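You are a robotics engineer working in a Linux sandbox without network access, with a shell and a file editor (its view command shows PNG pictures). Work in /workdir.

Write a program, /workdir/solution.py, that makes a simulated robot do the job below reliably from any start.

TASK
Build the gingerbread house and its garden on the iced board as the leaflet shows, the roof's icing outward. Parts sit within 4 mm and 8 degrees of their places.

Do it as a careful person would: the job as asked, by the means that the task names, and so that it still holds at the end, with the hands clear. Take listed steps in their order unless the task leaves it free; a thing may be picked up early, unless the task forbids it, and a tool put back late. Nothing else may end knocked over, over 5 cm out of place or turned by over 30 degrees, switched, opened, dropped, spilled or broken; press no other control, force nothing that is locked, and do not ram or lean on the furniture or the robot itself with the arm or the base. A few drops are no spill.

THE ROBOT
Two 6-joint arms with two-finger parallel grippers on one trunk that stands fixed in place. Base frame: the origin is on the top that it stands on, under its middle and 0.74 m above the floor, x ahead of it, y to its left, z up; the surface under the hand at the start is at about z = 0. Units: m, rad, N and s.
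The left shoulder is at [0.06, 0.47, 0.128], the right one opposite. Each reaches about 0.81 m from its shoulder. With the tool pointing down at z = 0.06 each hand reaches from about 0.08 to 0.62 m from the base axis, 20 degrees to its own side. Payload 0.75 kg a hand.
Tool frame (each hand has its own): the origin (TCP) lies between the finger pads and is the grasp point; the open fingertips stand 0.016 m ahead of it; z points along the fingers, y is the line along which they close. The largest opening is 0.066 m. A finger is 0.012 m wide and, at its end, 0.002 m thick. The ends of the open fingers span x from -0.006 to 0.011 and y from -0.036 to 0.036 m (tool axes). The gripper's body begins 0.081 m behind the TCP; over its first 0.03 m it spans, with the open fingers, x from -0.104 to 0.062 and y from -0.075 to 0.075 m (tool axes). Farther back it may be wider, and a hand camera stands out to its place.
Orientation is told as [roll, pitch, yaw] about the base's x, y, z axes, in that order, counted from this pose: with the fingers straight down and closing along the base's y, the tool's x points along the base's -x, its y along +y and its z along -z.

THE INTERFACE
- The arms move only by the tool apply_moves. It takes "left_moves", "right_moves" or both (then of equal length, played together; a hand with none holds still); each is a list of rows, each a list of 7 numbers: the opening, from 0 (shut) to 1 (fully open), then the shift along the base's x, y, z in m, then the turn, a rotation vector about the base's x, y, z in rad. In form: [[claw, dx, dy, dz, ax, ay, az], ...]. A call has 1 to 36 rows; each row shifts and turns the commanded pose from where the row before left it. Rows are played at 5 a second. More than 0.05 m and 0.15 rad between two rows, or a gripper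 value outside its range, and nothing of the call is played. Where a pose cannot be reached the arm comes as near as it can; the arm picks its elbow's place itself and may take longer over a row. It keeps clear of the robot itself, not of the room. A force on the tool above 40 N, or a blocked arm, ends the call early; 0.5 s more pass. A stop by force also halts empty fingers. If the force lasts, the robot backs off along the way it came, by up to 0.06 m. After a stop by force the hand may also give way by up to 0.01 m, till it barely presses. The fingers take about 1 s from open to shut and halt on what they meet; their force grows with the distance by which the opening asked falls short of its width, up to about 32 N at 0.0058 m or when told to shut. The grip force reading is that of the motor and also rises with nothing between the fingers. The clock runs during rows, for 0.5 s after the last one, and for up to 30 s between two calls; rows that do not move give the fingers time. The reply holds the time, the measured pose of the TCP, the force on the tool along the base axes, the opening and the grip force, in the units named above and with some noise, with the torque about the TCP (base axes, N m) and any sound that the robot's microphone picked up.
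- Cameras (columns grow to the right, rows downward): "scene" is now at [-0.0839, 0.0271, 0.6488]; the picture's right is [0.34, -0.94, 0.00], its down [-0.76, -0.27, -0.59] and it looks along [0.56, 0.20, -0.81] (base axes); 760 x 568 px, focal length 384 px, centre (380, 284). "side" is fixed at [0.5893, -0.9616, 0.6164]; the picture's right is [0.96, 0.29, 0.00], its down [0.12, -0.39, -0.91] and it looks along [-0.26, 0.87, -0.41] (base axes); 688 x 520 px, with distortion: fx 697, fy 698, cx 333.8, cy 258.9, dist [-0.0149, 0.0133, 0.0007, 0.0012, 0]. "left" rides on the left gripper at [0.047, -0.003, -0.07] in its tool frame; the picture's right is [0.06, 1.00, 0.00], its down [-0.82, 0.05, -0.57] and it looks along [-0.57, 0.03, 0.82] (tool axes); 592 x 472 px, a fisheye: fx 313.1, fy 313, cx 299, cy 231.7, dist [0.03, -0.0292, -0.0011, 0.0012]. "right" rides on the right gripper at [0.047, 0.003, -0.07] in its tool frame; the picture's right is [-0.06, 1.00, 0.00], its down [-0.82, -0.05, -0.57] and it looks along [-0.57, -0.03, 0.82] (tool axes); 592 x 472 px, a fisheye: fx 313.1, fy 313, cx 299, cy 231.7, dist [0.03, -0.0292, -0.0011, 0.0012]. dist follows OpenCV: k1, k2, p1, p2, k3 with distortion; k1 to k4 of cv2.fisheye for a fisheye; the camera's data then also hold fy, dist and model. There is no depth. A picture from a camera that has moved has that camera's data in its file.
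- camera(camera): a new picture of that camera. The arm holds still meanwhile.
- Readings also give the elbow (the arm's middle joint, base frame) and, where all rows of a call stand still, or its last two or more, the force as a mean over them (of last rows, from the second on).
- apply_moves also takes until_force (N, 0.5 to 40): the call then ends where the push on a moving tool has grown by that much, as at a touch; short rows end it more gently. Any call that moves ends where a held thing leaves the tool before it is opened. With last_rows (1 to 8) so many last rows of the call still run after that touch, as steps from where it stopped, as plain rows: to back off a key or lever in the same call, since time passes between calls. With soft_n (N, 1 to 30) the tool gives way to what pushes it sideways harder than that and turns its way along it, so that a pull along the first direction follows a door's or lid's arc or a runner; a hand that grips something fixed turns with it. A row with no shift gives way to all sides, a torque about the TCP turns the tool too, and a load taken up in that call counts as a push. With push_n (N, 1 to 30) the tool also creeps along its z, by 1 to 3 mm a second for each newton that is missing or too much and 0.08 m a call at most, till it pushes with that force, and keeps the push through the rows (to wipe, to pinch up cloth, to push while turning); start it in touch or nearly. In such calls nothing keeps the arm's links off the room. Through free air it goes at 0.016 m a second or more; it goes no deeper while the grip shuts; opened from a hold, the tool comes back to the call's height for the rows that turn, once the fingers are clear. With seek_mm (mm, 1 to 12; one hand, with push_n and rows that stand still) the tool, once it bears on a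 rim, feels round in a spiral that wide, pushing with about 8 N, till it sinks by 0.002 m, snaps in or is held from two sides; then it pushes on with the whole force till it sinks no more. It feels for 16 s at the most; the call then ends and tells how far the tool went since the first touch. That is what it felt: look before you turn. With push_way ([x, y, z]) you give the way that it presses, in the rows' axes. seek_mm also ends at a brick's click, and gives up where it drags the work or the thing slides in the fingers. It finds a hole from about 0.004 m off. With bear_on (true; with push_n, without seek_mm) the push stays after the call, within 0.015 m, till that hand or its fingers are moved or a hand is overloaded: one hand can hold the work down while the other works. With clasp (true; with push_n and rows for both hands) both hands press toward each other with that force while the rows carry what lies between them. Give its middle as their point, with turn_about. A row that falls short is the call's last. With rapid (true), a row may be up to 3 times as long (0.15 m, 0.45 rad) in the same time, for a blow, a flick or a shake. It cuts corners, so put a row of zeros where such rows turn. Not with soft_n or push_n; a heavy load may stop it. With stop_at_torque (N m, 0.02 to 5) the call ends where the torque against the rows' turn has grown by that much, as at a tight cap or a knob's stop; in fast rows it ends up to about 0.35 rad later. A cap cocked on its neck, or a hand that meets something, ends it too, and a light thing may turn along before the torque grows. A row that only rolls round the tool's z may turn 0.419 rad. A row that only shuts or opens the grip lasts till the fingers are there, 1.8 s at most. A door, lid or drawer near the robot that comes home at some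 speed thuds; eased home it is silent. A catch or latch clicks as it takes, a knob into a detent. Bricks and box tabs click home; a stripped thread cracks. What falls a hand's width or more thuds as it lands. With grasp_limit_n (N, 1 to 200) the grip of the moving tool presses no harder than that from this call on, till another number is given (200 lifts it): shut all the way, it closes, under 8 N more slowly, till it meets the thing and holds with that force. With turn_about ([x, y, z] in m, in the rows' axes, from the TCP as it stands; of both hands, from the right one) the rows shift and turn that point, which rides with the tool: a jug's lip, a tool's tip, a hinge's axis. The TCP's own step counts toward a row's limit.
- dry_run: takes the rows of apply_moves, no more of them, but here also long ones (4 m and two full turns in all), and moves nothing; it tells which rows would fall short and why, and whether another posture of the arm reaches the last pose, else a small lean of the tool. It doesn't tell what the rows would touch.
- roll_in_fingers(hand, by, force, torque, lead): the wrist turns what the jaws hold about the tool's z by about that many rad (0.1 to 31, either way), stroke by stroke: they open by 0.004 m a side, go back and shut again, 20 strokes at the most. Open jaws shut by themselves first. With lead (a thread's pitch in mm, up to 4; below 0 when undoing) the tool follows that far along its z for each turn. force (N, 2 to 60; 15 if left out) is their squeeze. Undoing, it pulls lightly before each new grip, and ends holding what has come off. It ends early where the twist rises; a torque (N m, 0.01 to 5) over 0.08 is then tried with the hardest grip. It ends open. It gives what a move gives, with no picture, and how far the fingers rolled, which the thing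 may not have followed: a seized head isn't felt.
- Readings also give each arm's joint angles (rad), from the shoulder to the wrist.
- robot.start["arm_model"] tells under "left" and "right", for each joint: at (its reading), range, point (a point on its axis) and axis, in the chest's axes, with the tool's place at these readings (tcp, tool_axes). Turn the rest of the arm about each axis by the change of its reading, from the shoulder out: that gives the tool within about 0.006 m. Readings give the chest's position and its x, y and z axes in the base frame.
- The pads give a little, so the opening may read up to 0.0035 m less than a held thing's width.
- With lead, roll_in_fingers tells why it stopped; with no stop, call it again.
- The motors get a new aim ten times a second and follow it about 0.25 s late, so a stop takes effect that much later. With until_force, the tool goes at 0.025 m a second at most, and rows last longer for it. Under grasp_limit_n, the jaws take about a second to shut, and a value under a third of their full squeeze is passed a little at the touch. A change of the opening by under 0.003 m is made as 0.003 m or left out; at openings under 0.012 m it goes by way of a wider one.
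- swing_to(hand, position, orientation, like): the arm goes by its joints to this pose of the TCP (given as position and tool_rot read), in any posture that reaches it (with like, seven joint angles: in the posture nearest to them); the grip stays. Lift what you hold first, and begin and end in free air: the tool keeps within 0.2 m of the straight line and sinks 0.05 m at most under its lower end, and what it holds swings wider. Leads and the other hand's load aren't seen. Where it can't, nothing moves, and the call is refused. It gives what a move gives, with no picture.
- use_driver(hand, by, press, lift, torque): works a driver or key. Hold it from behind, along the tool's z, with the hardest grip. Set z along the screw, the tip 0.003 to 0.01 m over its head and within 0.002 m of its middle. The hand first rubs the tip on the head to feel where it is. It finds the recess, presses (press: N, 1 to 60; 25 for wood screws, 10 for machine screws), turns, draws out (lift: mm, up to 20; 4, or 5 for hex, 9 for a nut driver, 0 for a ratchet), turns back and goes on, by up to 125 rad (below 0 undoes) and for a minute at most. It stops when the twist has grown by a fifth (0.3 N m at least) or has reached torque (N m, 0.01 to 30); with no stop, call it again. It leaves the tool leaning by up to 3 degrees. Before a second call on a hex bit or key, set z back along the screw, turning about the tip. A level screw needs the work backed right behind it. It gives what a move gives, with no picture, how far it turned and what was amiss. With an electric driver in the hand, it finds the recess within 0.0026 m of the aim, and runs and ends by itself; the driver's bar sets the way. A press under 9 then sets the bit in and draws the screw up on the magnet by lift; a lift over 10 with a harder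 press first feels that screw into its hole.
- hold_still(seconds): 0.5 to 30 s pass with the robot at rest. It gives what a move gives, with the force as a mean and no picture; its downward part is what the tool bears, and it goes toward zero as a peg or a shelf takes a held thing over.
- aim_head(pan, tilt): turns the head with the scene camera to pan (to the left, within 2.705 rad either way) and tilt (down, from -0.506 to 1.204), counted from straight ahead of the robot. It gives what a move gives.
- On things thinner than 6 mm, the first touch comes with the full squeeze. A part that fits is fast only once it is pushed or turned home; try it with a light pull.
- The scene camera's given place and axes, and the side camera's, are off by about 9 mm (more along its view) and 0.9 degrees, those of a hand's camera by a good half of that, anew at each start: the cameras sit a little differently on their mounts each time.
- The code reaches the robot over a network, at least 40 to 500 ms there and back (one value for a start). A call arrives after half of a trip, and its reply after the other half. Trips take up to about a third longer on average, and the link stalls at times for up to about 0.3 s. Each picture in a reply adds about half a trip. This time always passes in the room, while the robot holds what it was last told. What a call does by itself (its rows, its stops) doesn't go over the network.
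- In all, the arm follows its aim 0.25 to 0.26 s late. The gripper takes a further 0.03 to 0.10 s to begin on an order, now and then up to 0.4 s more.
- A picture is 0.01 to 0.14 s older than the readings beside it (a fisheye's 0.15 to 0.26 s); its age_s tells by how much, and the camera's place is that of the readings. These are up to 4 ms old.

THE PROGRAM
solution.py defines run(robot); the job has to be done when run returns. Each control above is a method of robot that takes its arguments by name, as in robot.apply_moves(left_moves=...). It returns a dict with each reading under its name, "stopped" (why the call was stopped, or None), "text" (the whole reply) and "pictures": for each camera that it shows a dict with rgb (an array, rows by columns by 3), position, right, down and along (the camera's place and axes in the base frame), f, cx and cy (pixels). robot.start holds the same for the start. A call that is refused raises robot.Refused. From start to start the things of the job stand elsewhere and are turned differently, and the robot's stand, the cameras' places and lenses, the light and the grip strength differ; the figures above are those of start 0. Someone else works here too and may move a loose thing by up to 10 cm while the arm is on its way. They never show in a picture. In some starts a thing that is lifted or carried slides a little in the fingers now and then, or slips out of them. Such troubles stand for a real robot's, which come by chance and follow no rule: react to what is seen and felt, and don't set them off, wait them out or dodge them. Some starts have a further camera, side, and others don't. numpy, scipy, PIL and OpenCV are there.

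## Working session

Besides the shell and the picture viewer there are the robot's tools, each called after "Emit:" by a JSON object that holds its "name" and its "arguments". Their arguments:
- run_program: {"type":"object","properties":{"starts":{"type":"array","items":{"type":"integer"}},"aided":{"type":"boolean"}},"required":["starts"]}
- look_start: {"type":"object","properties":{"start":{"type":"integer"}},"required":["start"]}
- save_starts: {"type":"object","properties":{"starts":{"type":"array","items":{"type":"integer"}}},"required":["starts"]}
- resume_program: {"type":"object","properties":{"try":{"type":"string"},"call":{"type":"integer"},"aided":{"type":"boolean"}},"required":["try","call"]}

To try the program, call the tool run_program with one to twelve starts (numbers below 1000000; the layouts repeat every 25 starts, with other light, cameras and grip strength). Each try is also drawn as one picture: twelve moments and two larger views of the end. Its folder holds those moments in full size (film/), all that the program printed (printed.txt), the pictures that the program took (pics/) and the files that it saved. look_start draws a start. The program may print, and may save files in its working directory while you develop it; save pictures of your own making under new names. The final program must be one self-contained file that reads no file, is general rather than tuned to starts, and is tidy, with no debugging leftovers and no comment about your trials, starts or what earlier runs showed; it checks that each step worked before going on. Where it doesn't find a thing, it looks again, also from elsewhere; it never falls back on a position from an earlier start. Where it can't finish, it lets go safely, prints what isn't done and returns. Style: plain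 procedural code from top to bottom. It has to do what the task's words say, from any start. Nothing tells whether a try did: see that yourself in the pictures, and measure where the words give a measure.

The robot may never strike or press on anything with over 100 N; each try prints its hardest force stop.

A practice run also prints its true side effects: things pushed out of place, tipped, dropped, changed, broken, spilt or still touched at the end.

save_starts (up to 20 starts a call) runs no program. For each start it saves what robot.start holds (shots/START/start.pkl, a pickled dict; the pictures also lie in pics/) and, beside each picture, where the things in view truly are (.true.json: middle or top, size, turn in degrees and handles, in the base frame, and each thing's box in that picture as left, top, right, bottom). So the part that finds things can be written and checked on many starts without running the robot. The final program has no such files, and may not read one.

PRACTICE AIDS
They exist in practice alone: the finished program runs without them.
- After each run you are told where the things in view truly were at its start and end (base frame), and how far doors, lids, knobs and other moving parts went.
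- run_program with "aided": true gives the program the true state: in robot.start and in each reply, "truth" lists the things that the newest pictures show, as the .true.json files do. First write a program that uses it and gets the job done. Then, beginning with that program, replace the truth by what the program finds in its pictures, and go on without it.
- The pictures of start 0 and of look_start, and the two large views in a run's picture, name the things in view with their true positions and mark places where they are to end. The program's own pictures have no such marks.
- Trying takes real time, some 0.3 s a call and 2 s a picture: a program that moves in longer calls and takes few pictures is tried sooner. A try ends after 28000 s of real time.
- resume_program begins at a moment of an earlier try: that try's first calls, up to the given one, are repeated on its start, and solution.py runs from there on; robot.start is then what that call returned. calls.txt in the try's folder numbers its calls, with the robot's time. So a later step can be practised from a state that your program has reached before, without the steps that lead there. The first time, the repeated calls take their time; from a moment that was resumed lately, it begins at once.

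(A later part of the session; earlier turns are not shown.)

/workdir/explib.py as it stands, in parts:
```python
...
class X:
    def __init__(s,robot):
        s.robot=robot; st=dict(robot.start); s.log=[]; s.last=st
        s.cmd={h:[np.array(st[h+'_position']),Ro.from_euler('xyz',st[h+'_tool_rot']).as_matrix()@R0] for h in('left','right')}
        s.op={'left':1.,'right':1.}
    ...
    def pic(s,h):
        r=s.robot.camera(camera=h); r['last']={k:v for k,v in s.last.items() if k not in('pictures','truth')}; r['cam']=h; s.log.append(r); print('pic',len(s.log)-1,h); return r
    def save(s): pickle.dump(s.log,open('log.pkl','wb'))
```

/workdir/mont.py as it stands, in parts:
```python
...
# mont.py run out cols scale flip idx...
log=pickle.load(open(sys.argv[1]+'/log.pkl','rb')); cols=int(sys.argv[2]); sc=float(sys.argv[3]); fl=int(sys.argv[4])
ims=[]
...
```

View /workdir/v/b.png

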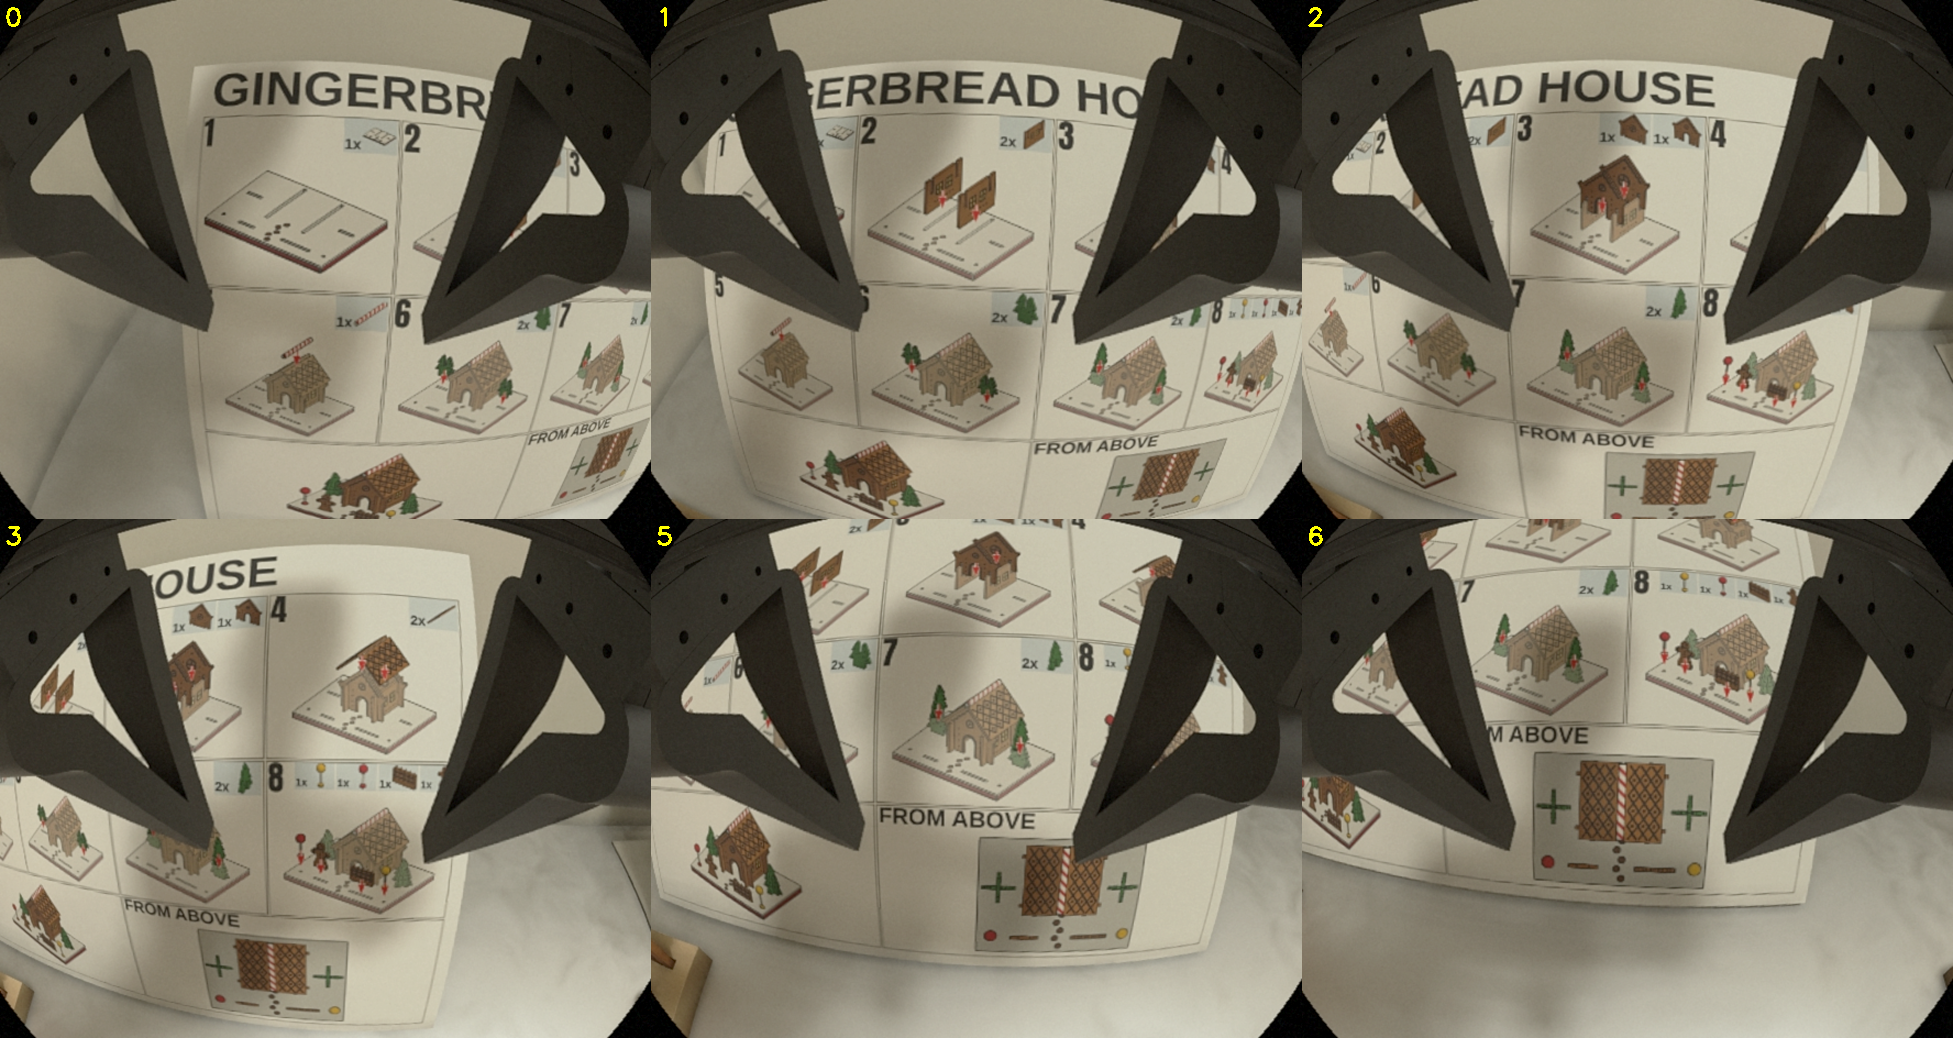

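View /workdir/v/c.png

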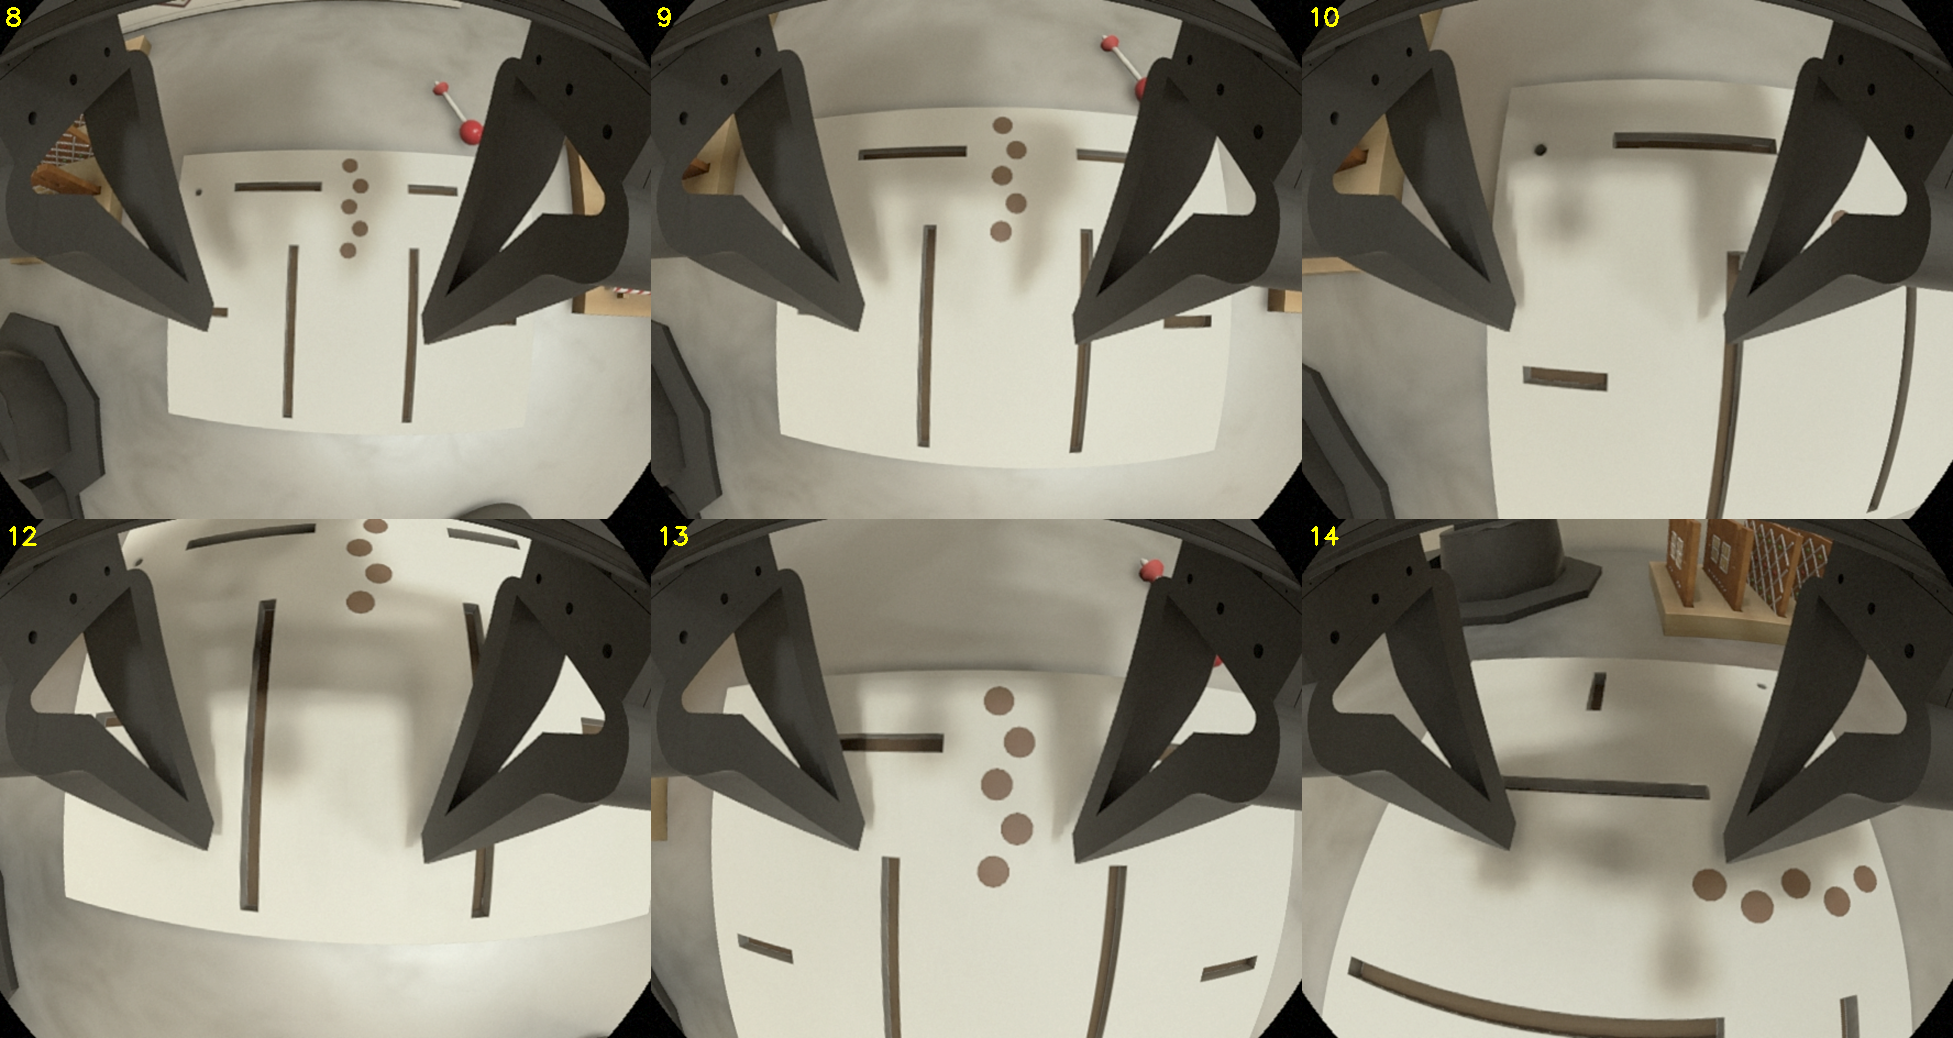

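View /workdir/v/a.png

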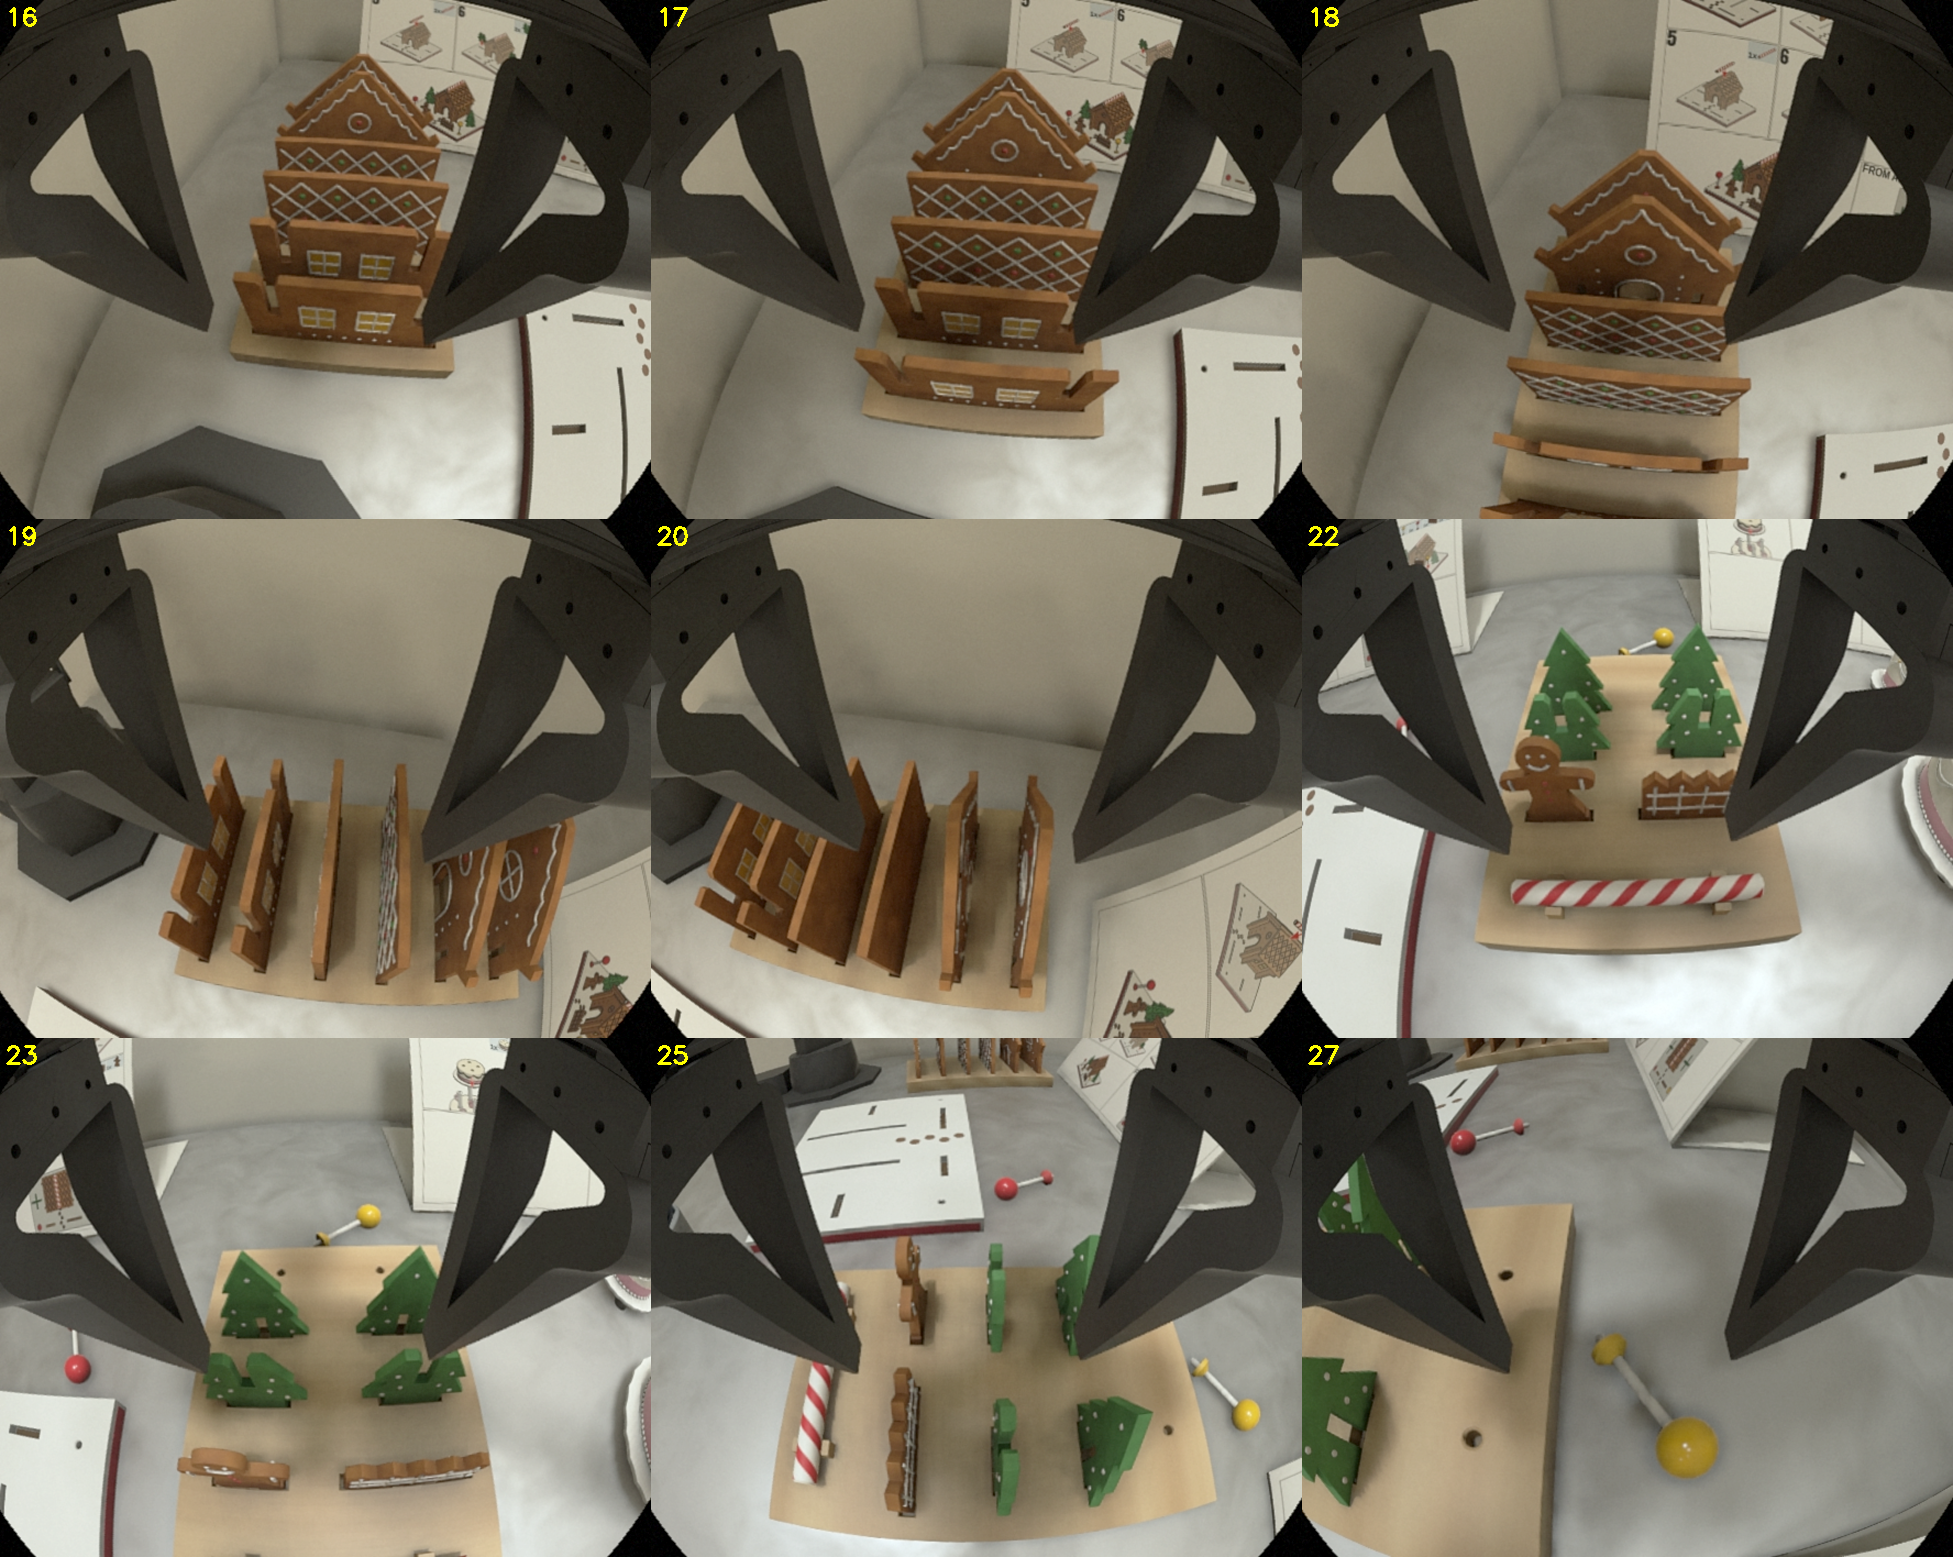

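```bash
cd /workdir; cat > geo.py <<'EOF'
import numpy as np, cv2, pickle
from scipy.spatial.transform import Rotation as Ro
from scipy.optimize import least_squares
from scipy.ndimage import map_coordinates
def T(R=np.eye(3),p=(0,0,0)):
    M=np.eye(4); M[:3,:3]=R; M[:3,3]=p; return M
def Rz(d): return Ro.from_euler('z',d,degrees=True).as_matrix()
def ex(v): return T(Ro.from_rotvec(v[3:]).as_matrix(),v[:3])
def lg(M): return np.r_[M[:3,3],Ro.from_matrix(M[:3,:3]).as_rotvec()]
inv=np.linalg.inv
def ap(M,P): return P@M[:3,:3].T+M[:3,3]
def campose(p):
    R=np.c_[p['right'],p['down'],p['along']]; u,_,v=np.linalg.svd(R); return T(u@v,p['position'])
def proj(p,P):
    if p.get('model')=='fisheye':
        r=np.hypot(P[...,0],P[...,1])+1e-12; t=np.arctan2(r,P[...,2]); k=p['dist']; t2=t*t
        s=t*(1+t2*(k[0]+t2*(k[1]+t2*(k[2]+t2*k[3]))))/r
        return np.stack([p['f']*s*P[...,0]+p['cx'],p['fy']*s*P[...,1]+p['cy']],-1)
    x=P[...,0]/P[...,2]; y=P[...,1]/P[...,2]
    if 'dist' in p:
        k1,k2,p1,p2,k3=p['dist']; r2=x*x+y*y; s=1+r2*(k1+r2*(k2+r2*k3))
        x,y=x*s+2*p1*x*y+p2*(r2+2*x*x),y*s+p1*(r2+2*y*y)+2*p2*x*y
    return np.stack([p['f']*x+p['cx'],p.get('fy',p['f'])*y+p['cy']],-1)
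def ray(p,uv):
    uv=np.asarray(uv,float); x=(uv[...,0]-p['cx'])/p['f']; y=(uv[...,1]-p['cy'])/p.get('fy',p['f'])
    if p.get('model')=='fisheye':
        td=np.hypot(x,y)+1e-12; t=td.copy(); k=p['dist']
        for _ in range(12):
            t2=t*t; t=td/(1+t2*(k[0]+t2*(k[1]+t2*(k[2]+t2*k[3]))))
        return np.stack([np.sin(t)*x/td,np.sin(t)*y/td,np.cos(t)],-1)
    d=np.stack([x,y,np.ones_like(x)],-1); return d/np.linalg.norm(d,axis=-1,keepdims=True)
def rectify(p,C,F,xr,yr,res):
    X,Y=np.meshgrid(np.arange(xr[0],xr[1],res),np.arange(yr[1],yr[0],-res))
    uv=proj(p,ap(inv(C)@F,np.stack([X,Y,0*X],-1))).astype(np.float32)
    return cv2.remap(np.ascontiguousarray(p['rgb'][:,:,::-1]),uv[...,0],uv[...,1],cv2.INTER_CUBIC)
def load(run):
    L=pickle.load(open(run+'/log.pkl','rb')); out=[]
    for r in L:
        p=dict(list(r['pictures'].values())[0]); p['last']=r['last']; p['cam']=r['cam']; p['truth']=r.get('truth'); out.append(p)
    return out
def grid(im,xr,yr,res,step=0.01):
    im=im.copy()
    for x in np.arange(np.ceil(xr[0]/step)*step,xr[1],step):
        u=int(round((x-xr[0])/res)); im[:,u]=(im[:,u]*0.6+np.array([255,100,0])*0.4); cv2.putText(im,str(int(round(x*1000))),(u+1,10),0,0.35,(0,255,255),1)
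    for y in np.arange(np.ceil(yr[0]/step)*step,yr[1],step):
        v=min(int(round((yr[1]-y)/res)),im.shape[0]-1); im[v]=(im[v]*0.6+np.array([255,100,0])*0.4); cv2.putText(im,str(int(round(y*1000))),(0,v-1),0,0.35,(0,255,255),1)
    return im
EOF
python3 -c "
from geo import *
L=load('runs/005_start0')
B=T(Rz(93),(0.227,0.148,0.016))
xr=(-.17,.17);yr=(-.135,.135)
ims=[grid(rectify(L[i],campose(L[i]),B,xr,yr,0.0005),xr,yr,0.0005,0.02) for i in (8,9,12,25)]
cv2.imwrite('v/a.png',np.vstack([np.hstack(ims[:2]),np.hstack(ims[2:])]))
"
```

```text
(no output)
```

View /workdir/v/a.png

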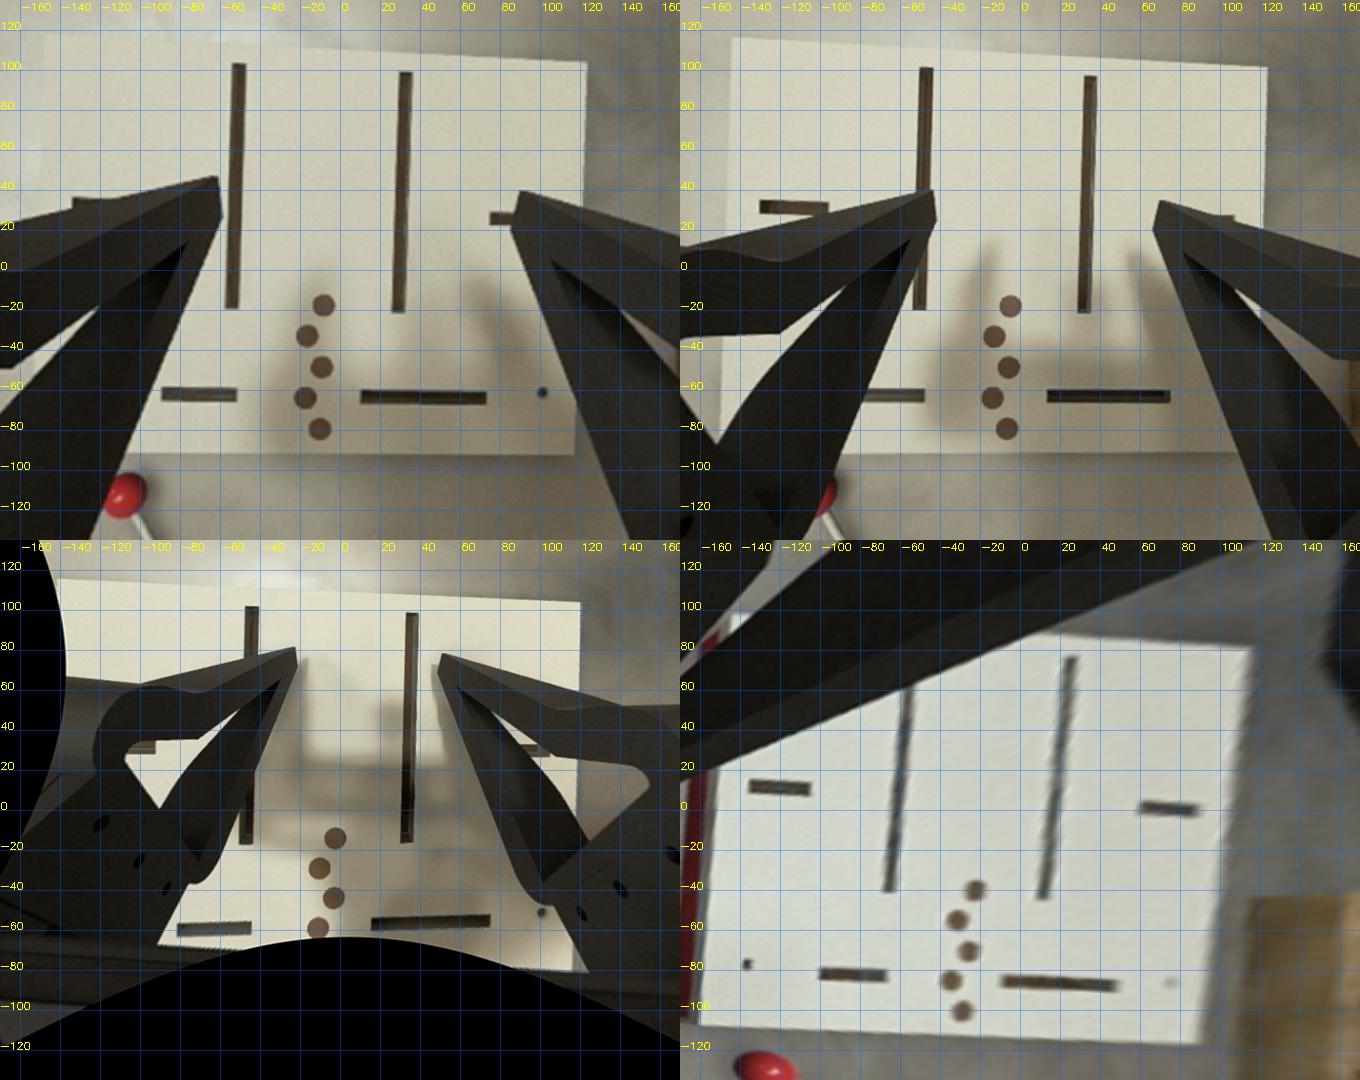

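```bash
cd /workdir; python3 -c "
from geo import *
ims=[]
for s in range(1,13):
    d=pickle.load(open(f'shots/{s}/start.pkl','rb'))
    p=d['pictures']['left' if s%2 else 'right']
    print(s,[ (p['f'],p['fy'],p['cx'],p['cy'],list(p['dist'])) for p in (d['pictures']['left'],)][0][:4], d['pictures']['left']['dist'])
    im=p['rgb'][::-1,::-1,::-1].copy(); cv2.putText(im,str(s),(5,25),0,0.8,(0,255,255),2); ims.append(cv2.resize(im,None,fx=0.8,fy=0.8,interpolation=cv2.INTER_AREA))
cv2.imwrite('v/a.png',np.vstack([np.hstack(ims[i:i+4]) for i in (0,4,8)]))
"
```

```text
1 (313.1, 313.0, 299.0, 231.7) [ 0.03   -0.0292 -0.0011  0.0012]
2 (313.1, 313.0, 299.0, 231.7) [ 0.03   -0.0292 -0.0011  0.0012]
3 (313.1, 313.0, 299.0, 231.7) [ 0.03   -0.0292 -0.0011  0.0012]
4 (313.1, 313.0, 299.0, 231.7) [ 0.03   -0.0292 -0.0011  0.0012]
5 (313.1, 313.0, 299.0, 231.7) [ 0.03   -0.0292 -0.0011  0.0012]
6 (313.1, 313.0, 299.0, 231.7) [ 0.03   -0.0292 -0.0011  0.0012]
7 (313.1, 313.0, 299.0, 231.7) [ 0.03   -0.0292 -0.0011  0.0012]
8 (313.1, 313.0, 299.0, 231.7) [ 0.03   -0.0292 -0.0011  0.0012]
9 (313.1, 313.0, 299.0, 231.7) [ 0.03   -0.0292 -0.0011  0.0012]
10 (313.1, 313.0, 299.0, 231.7) [ 0.03   -0.0292 -0.0011  0.0012]
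11 (313.1, 313.0, 299.0, 231.7) [ 0.03   -0.0292 -0.0011  0.0012]
12 (313.1, 313.0, 299.0, 231.7) [ 0.03   -0.0292 -0.0011  0.0012]
```

View /workdir/v/a.png

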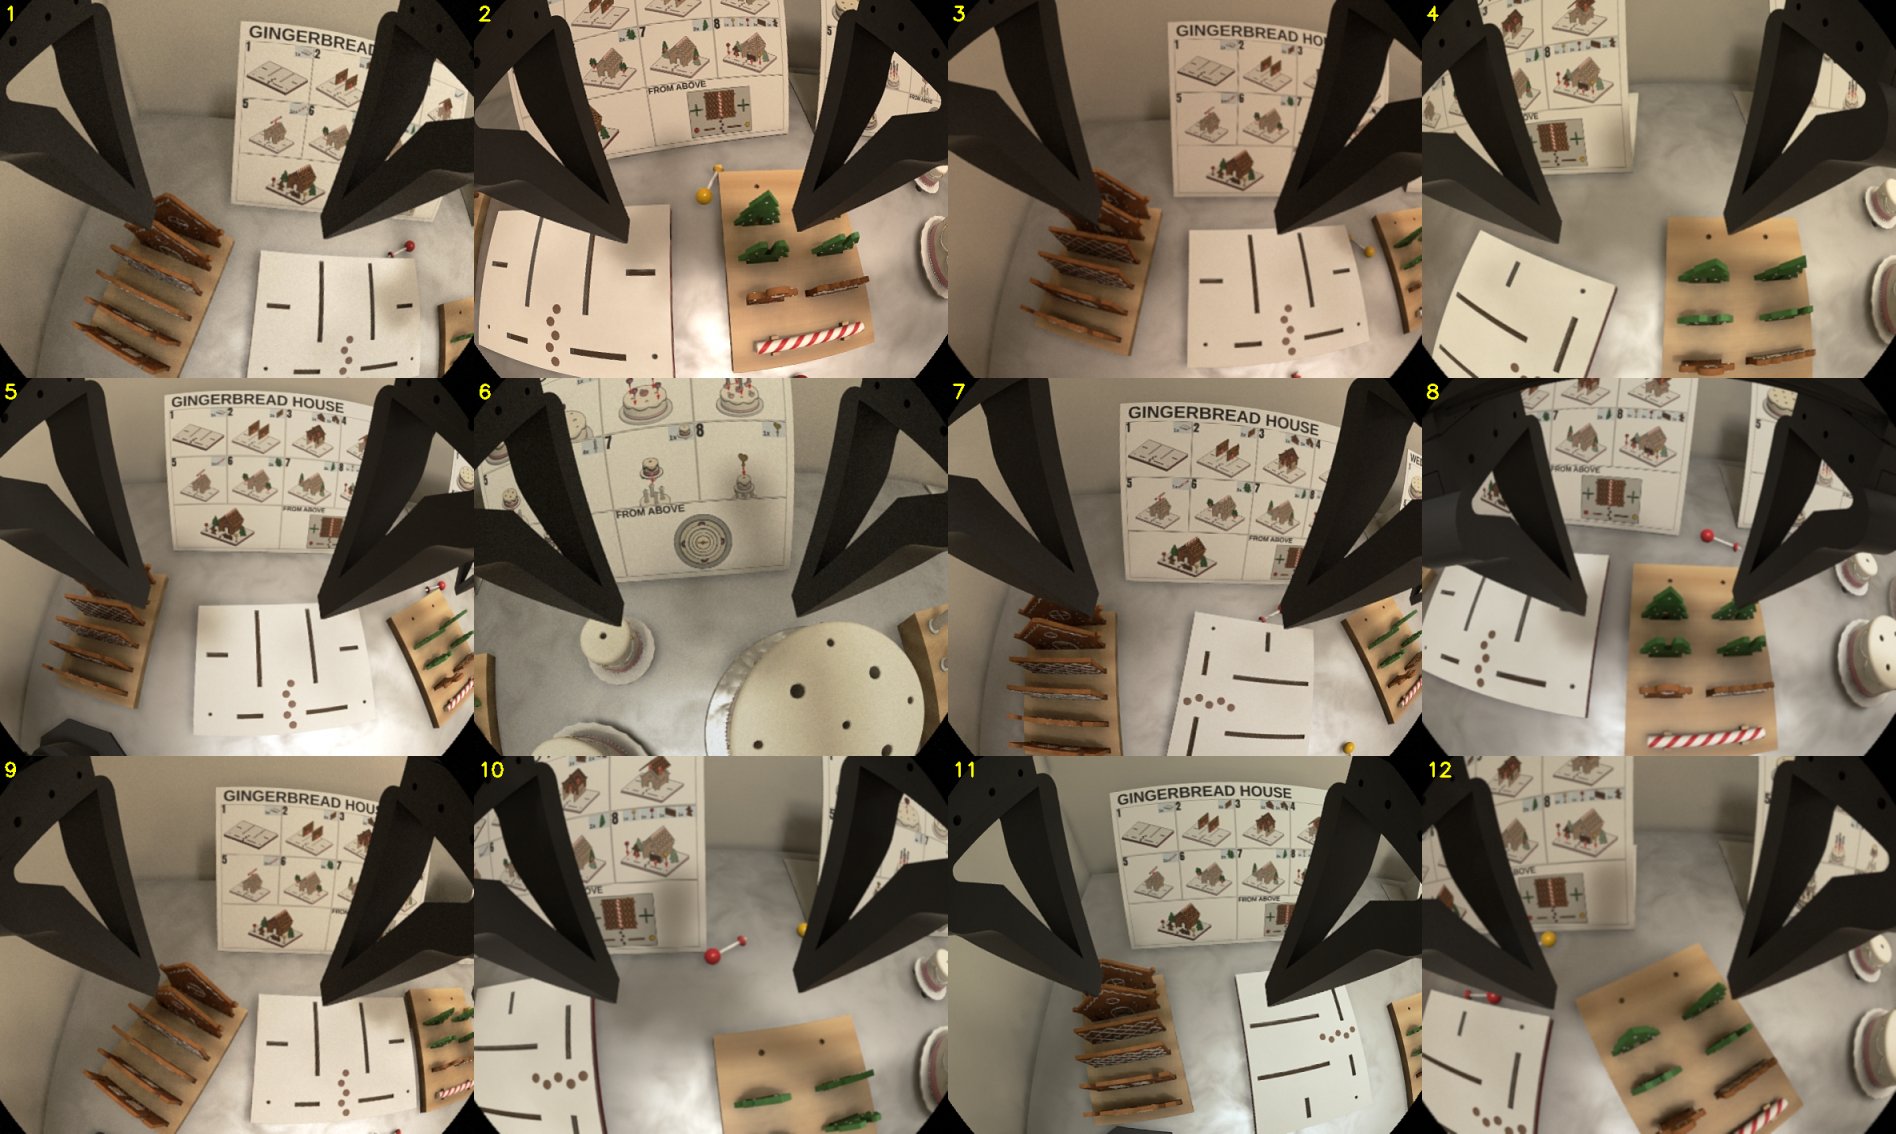

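```bash
cd /workdir; python3 -c "
from geo import *
np.set_printoptions(precision=4,suppress=True,linewidth=200)
R0=np.diag([-1.,1,-1])
for s in range(25):
    d=pickle.load(open(f'shots/{s}/start.pkl','rb'))
    o=[]
    for h in ('left','right'):
        W=T(Ro.from_euler('xyz',d[h+'_tool_rot']).as_matrix()@R0,d[h+'_position'])
        M=inv(W)@campose(d['pictures'][h]); o+=[M[:3,3]*1000,M[:3,2]]
    print(s,o[0].round(1),o[1].round(3),o[2].round(1),o[3].round(3),d['arm_model']['left']['point'][1],d['chest position'],'head' if 'head pan, tilt' in d else '')
"
```

```text
0 [ 47.9  -3.7 -70.1] [-0.573  0.035  0.819] [ 47.8   1.8 -70. ] [-0.574 -0.034  0.818] [0.06, 0.47, 0.0] [0.0001, 0.0, 0.1279] head
1 [ 46.9  -3.9 -70.4] [-0.573  0.033  0.819] [ 46.7   2.  -70.1] [-0.573 -0.036  0.819] [0.06, 0.47, 0.0] [0.0001, 0.0001, 0.128] 
2 [ 47.5  -3.6 -70.2] [-0.574  0.035  0.818] [ 47.    2.3 -70. ] [-0.574 -0.036  0.818] [0.06, 0.47, 0.0] [-0.0, 0.0, 0.1279] 
3 [ 46.2  -2.5 -70.1] [-0.574  0.033  0.818] [ 46.4   3.2 -70.4] [-0.574 -0.035  0.818] [0.06, 0.47, 0.0] [-0.0001, -0.0002, 0.128] 
4 [ 46.4  -4.1 -70.2] [-0.574  0.035  0.818] [ 46.1   2.4 -70.1] [-0.575 -0.034  0.817] [0.06, 0.47, 0.0] [-0.0, 0.0001, 0.128] 
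5 [ 48.2  -3.3 -70.1] [-0.574  0.034  0.818] [ 47.8   2.2 -70.1] [-0.574 -0.035  0.818] [0.06, 0.47, 0.0] [-0.0, 0.0, 0.1281] 
6 [ 46.1  -3.3 -70.4] [-0.574  0.034  0.818] [ 46.4   3.2 -69.9] [-0.575 -0.035  0.817] [0.06, 0.47, 0.0] [-0.0001, -0.0001, 0.128] 
7 [ 48.   -2.  -70.4] [-0.572  0.033  0.819] [ 48.1   2.7 -70.1] [-0.572 -0.035  0.819] [0.06, 0.47, 0.0] [-0.0, -0.0001, 0.1278] 
8 [ 46.7  -2.9 -70. ] [-0.575  0.035  0.818] [ 46.1   2.9 -69.6] [-0.574 -0.033  0.818] [0.06, 0.47, 0.0] [-0.0001, -0.0002, 0.1281] 
9 [ 46.5  -2.7 -69.8] [-0.574  0.035  0.818] [ 46.8   3.5 -70. ] [-0.576 -0.033  0.817] [0.06, 0.47, 0.0] [-0.0001, -0.0001, 0.128] 
10 [ 45.8  -2.8 -69.9] [-0.573  0.032  0.819] [ 46.6   3.3 -70.1] [-0.574 -0.035  0.818] [0.06, 0.47, 0.0] [-0.0, 0.0002, 0.1282] 
11 [ 46.4  -3.7 -70.1] [-0.575  0.035  0.817] [ 46.4   2.5 -70.4] [-0.574 -0.033  0.818] [0.06, 0.47, 0.0] [0.0002, -0.0, 0.128] 
12 [ 47.2  -2.1 -70.2] [-0.574  0.036  0.818] [ 47.4   3.5 -70.1] [-0.575 -0.033  0.818] [0.06, 0.47, 0.0] [0.0001, 0.0002, 0.1281] 
13 [ 46.8  -1.9 -70.2] [-0.573  0.034  0.819] [ 47.2   3.5 -70.4] [-0.574 -0.034  0.818] [0.06, 0.47, 0.0] [-0.0001, -0.0002, 0.1281] 
14 [ 46.6  -3.2 -70.1] [-0.575  0.035  0.817] [ 46.5   2.9 -70.3] [-0.575 -0.034  0.817] [0.06, 0.47, 0.0] [0.0001, -0.0, 0.128] 
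15 [ 47.9  -2.3 -70. ] [-0.574  0.032  0.818] [ 46.9   2.7 -68.6] [-0.574 -0.035  0.818] [0.06, 0.47, 0.0] [0.0001, 0.0003, 0.1281] 
16 [ 46.3  -2.8 -69.9] [-0.575  0.033  0.818] [ 46.7   3.3 -70.3] [-0.573 -0.036  0.819] [0.06, 0.47, 0.0] [-0.0, 0.0, 0.128] 
17 [ 48.2  -3.4 -70.2] [-0.574  0.035  0.818] [ 47.6   2.  -70.3] [-0.573 -0.034  0.819] [0.06, 0.47, 0.0] [-0.0001, -0.0001, 0.1279] 
18 [ 47.1  -4.3 -70.1] [-0.575  0.033  0.818] [ 46.5   2.2 -70.1] [-0.575 -0.035  0.817] [0.06, 0.47, 0.0] [-0.0, 0.0001, 0.128] 
19 [ 48.4  -2.4 -70.3] [-0.572  0.034  0.819] [ 48.3   2.5 -70.3] [-0.574 -0.035  0.818] [0.06, 0.47, 0.0] [-0.0001, -0.0001, 0.1281] 
20 [ 46.6  -3.4 -70. ] [-0.575  0.035  0.818] [ 46.7   2.6 -70.1] [-0.574 -0.035  0.818] [0.06, 0.47, 0.0] [0.0, 0.0, 0.1279] 
21 [ 48.2  -2.4 -69.8] [-0.575  0.034  0.818] [ 48.2   3.1 -70.2] [-0.574 -0.035  0.818] [0.06, 0.47, 0.0] [-0.0001, -0.0, 0.128] 
22 [ 47.7  -1.6 -70.2] [-0.575  0.034  0.817] [ 48.4   3.3 -70.1] [-0.575 -0.033  0.817] [0.06, 0.47, 0.0] [0.0001, 0.0001, 0.1279] 
23 [ 46.1  -3.1 -69.9] [-0.573  0.034  0.819] [ 46.3   3.2 -69.9] [-0.574 -0.034  0.818] [0.06, 0.47, 0.0] [0.0001, 0.0001, 0.1279] 
24 [ 48.   -2.5 -70.2] [-0.575  0.033  0.818] [ 48.2   2.5 -70.2] [-0.575 -0.036  0.818] [0.06, 0.47, 0.0] [-0.0, 0.0001, 0.128] 
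```

```bash
cd /workdir; cat > ba.py <<'EOF'
from geo import *
from scipy.ndimage import gaussian_filter, gaussian_filter1d
from scipy.sparse import lil_matrix
np.set_printoptions(precision=3,suppress=True,linewidth=200)
def rect(x0,x1,y0,y1,step=3.,n=None):
    c=np.array([[x0,y0],[x1,y0],[x1,y1],[x0,y1],[x0,y0]]); P=[];D=[]
    for k in range(4):
        m=n[k%2]; t=(np.arange(m)+0.5)/m; t=0.5+(t-0.5)*(0.5 if m<4 else 0.96); d=c[k+1]-c[k]
        P.append(c[k]+t[:,None]*d); d=d/np.linalg.norm(d); D.append(np.tile([d[1],-d[0]],(m,1)))
    return np.vstack(P),np.vstack(D)
def circ(x,y,r,m=12):
    a=np.arange(m)*2*np.pi/m; D=np.c_[np.cos(a),np.sin(a)]; return np.array([x,y])+r*D,D
def board(q):
    it=[rect(q[0],q[1],q[2],q[3],n=(3,30)),rect(q[4],q[5],q[6],q[7],n=(3,30)),rect(*q[8:12],n=(10,3)),rect(*q[12:16],n=(10,3)),rect(*q[16:20],n=(10,3)),rect(*q[20:24],n=(16,3))]
    it+=[circ(*q[24+3*k:27+3*k]) for k in range(7)]
    P,D=rect(-140,140,-105,105,n=(40,30)); it.append((P,-D))
    P=np.vstack([i[0] for i in it]); D=np.vstack([i[1] for i in it])
    return np.c_[P/1000,0*P[:,0]],np.c_[D,0*P[:,0]]
q0=np.array([-47.5,-40.5,-33,92, 40.5,47.5,-33,92, -128,-92,25,32, 92,128,25,32, -85,-46,-79,-72, 23,89,-79,-72, -118,-75,2.5,118,-75,2.5, 4,-30,6,-4,-46,6,4,-62,6,-4,-78,6,4,-94,6],float)
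def measure(p,G,P,D,rng,mask):
    u=proj(p,P); Tn=np.cross(D,p['_n']); t=proj(p,P+1e-4*Tn)-u; n=np.c_[t[:,1],-t[:,0]]; n/=np.linalg.norm(n,axis=1)[:,None]
    n*=np.sign(np.sum(n*(proj(p,P+1e-4*D)-u),1))[:,None]
    s=np.arange(-rng-2,rng+2.01,0.25); X=u[:,None]+s[None,:,None]*n[:,None]
    v=map_coordinates(G,[X[...,1],X[...,0]],order=3,mode='nearest'); g=gaussian_filter1d(v,2.5,axis=1,order=1)*4
    m=map_coordinates(mask,[X[...,1],X[...,0]],order=0,cval=1)
    g=g*(abs(s)<=rng)*(m==0); k=np.clip(np.argmax(g*np.exp(-s**2/(2*rng**2)),1),3,len(s)-4); i=np.arange(len(k))
    for _ in range(3): k=np.clip(k+(g[i,k+1]>g[i,k])-1*(g[i,k-1]>g[i,k]),3,len(s)-4)
    a,b,c=g[i,k-1],g[i,k],g[i,k+1]; off=s[k]+0.25*0.5*(a-c)/(a-2*b+c-1e-9)
    ok=(b>4)&(a>0)&(c>0)&(m[:,len(s)//2]==0)
    return u+off[:,None]*n,n,ok
if __name__=='__main__':
    L=load('runs/005_start0'); idx=[8,9,10,11,12,13,14,15]
    B=T(Rz(93),(0.227,0.148,0.016))
    G={i:L[i]['rgb'].astype(float).mean(2) for i in idx}
    mask=cv2.dilate((np.max([G[i] for i in idx],0)<75).astype(np.uint8),np.ones((9,9)))
    M={i:inv(campose(L[i]))@B for i in idx}
    M0=dict(M)
    corr=ex([-0.008,0.008,0.008,0,0,-0.02])
    P,D=board(q0)
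    for i in idx:
        best=None
        dt=cv2.distanceTransform((cv2.Canny(G[i].astype(np.uint8),40,100)*(mask==0)==0).astype(np.uint8),cv2.DIST_L2,3)
        rs=np.random.RandomState(0)
        for tr in range(14):
            m=M0[i]@ex(rs.randn(6)*[.004,.004,.003,.01,.01,.01]*(tr>0))@corr
            for rng in (25,20,15,12,8,8,5,3,2):
                L[i]['_n']=m[:3,2]
                y,n,ok=measure(L[i],G[i],ap(m,P),D@m[:3,:3].T,rng,mask)
                r=least_squares(lambda v:np.sum((proj(L[i],ap(m@ex(v),P[ok]))-y[ok])*n[ok],1),np.zeros(6),loss='cauchy',f_scale=rng/4,max_nfev=8); m=m@ex(r.x)
            sc=np.sum(abs(r.fun)<1.5)
            if best is None or sc>best[0]: best=(sc,m)
        M[i]=best[1]; print(i,best[0])
    q=q0.copy()
    for rng in (8,6,4,3,2,2):
        P,D=board(q); ms={}
        for i in idx: L[i]['_n']=M[i][:3,2]; ms[i]=measure(L[i],G[i],ap(M[i],P),D@M[i][:3,:3].T,rng,mask)
        def f(x):
            P,_=board(x[:45]); o=[(x[:45]-q0)*0.01]
            for j,i in enumerate(idx):
                y,n,ok=ms[i]; o.append(np.sum((proj(L[i],ap(M[i]@ex(x[46+6*j:52+6*j]),P[ok]))-y[ok])*n[ok],1)+x[45])
            return np.concatenate(o)
        r=least_squares(f,np.r_[q,np.zeros(6*len(idx)+1)],loss='cauchy',f_scale=rng/8,x_scale='jac',max_nfev=15); q=r.x[:45]
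        for j,i in enumerate(idx): M[i]=M[i]@ex(r.x[46+6*j:52+6*j])
        print(rng,np.median(abs(r.fun)),r.x[45])
    print(q[:24].reshape(-1,4)); print(q[24:].reshape(-1,3))
    for i in idx:
        C=B@inv(M[i]); C0=campose(L[i]); print(i,(C[:3,3]-C0[:3,3])*1000,np.degrees(Ro.from_matrix(C[:3,:3]@C0[:3,:3].T).as_rotvec()))
    xr=(-.15,.15);yr=(-.115,.115)
    ims=[grid(rectify(L[i],inv(M[i]),np.eye(4),xr,yr,0.0004),xr,yr,0.0004,0.02) for i in (8,10,12,13)]
    cv2.imwrite('v/a.png',np.vstack([np.hstack(ims[:2]),np.hstack(ims[2:])]))
EOF
time python3 ba.py
```

```text
8 299
9 271
10 165
11 198
12 207
13 153
14 163
15 194
8 0.5034602524817343 2.2719026610538297e-05
6 0.21440815254587853 -0.27693380502753734
4 0.3122829265495168 0.0
3 0.30990061330971946 0.0
2 0.29725142779380165 0.0
2 0.29725142779380165 0.0
[[ -47.462  -39.859  -32.661   95.281]
 [  39.491   47.161  -32.549   95.173]
 [-126.472  -91.438   15.506    0.127]
 [ 131.254  164.991   21.687   31.244]
 [ -97.243  -44.893  -79.969  -72.478]
 [  21.281   89.528  -79.797  -72.314]]
[[1006.301 3671.378   57.706]
 [ 120.226  -73.433    2.043]
 [   3.876  -29.53     5.981]
 [  -4.11   -45.498    5.991]
 [   3.885  -61.447    5.957]
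 [  -4.089  -77.325    5.941]
 [   3.874  -93.112    5.906]]
8 [16.199  2.13  10.14 ] [2.405 1.521 1.69 ]
9 [14.592 -0.242  9.69 ] [2.857 1.613 1.586]
10 [9.153 0.581 8.801] [2.171 0.514 1.562]
11 [10.004 -2.967  8.539] [3.562 0.485 1.784]
12 [10.994 -0.439 11.124] [2.744 1.101 1.458]
13 [12.956 -1.624  8.415] [2.877 2.134 1.669]
14 [10.944  2.58   8.581] [1.924 0.452 2.605]
15 [11.453  1.913  8.642] [2.071 0.505 2.742]
real	0m16.403s
user	0m18.510s
sys	0m0.163s
```

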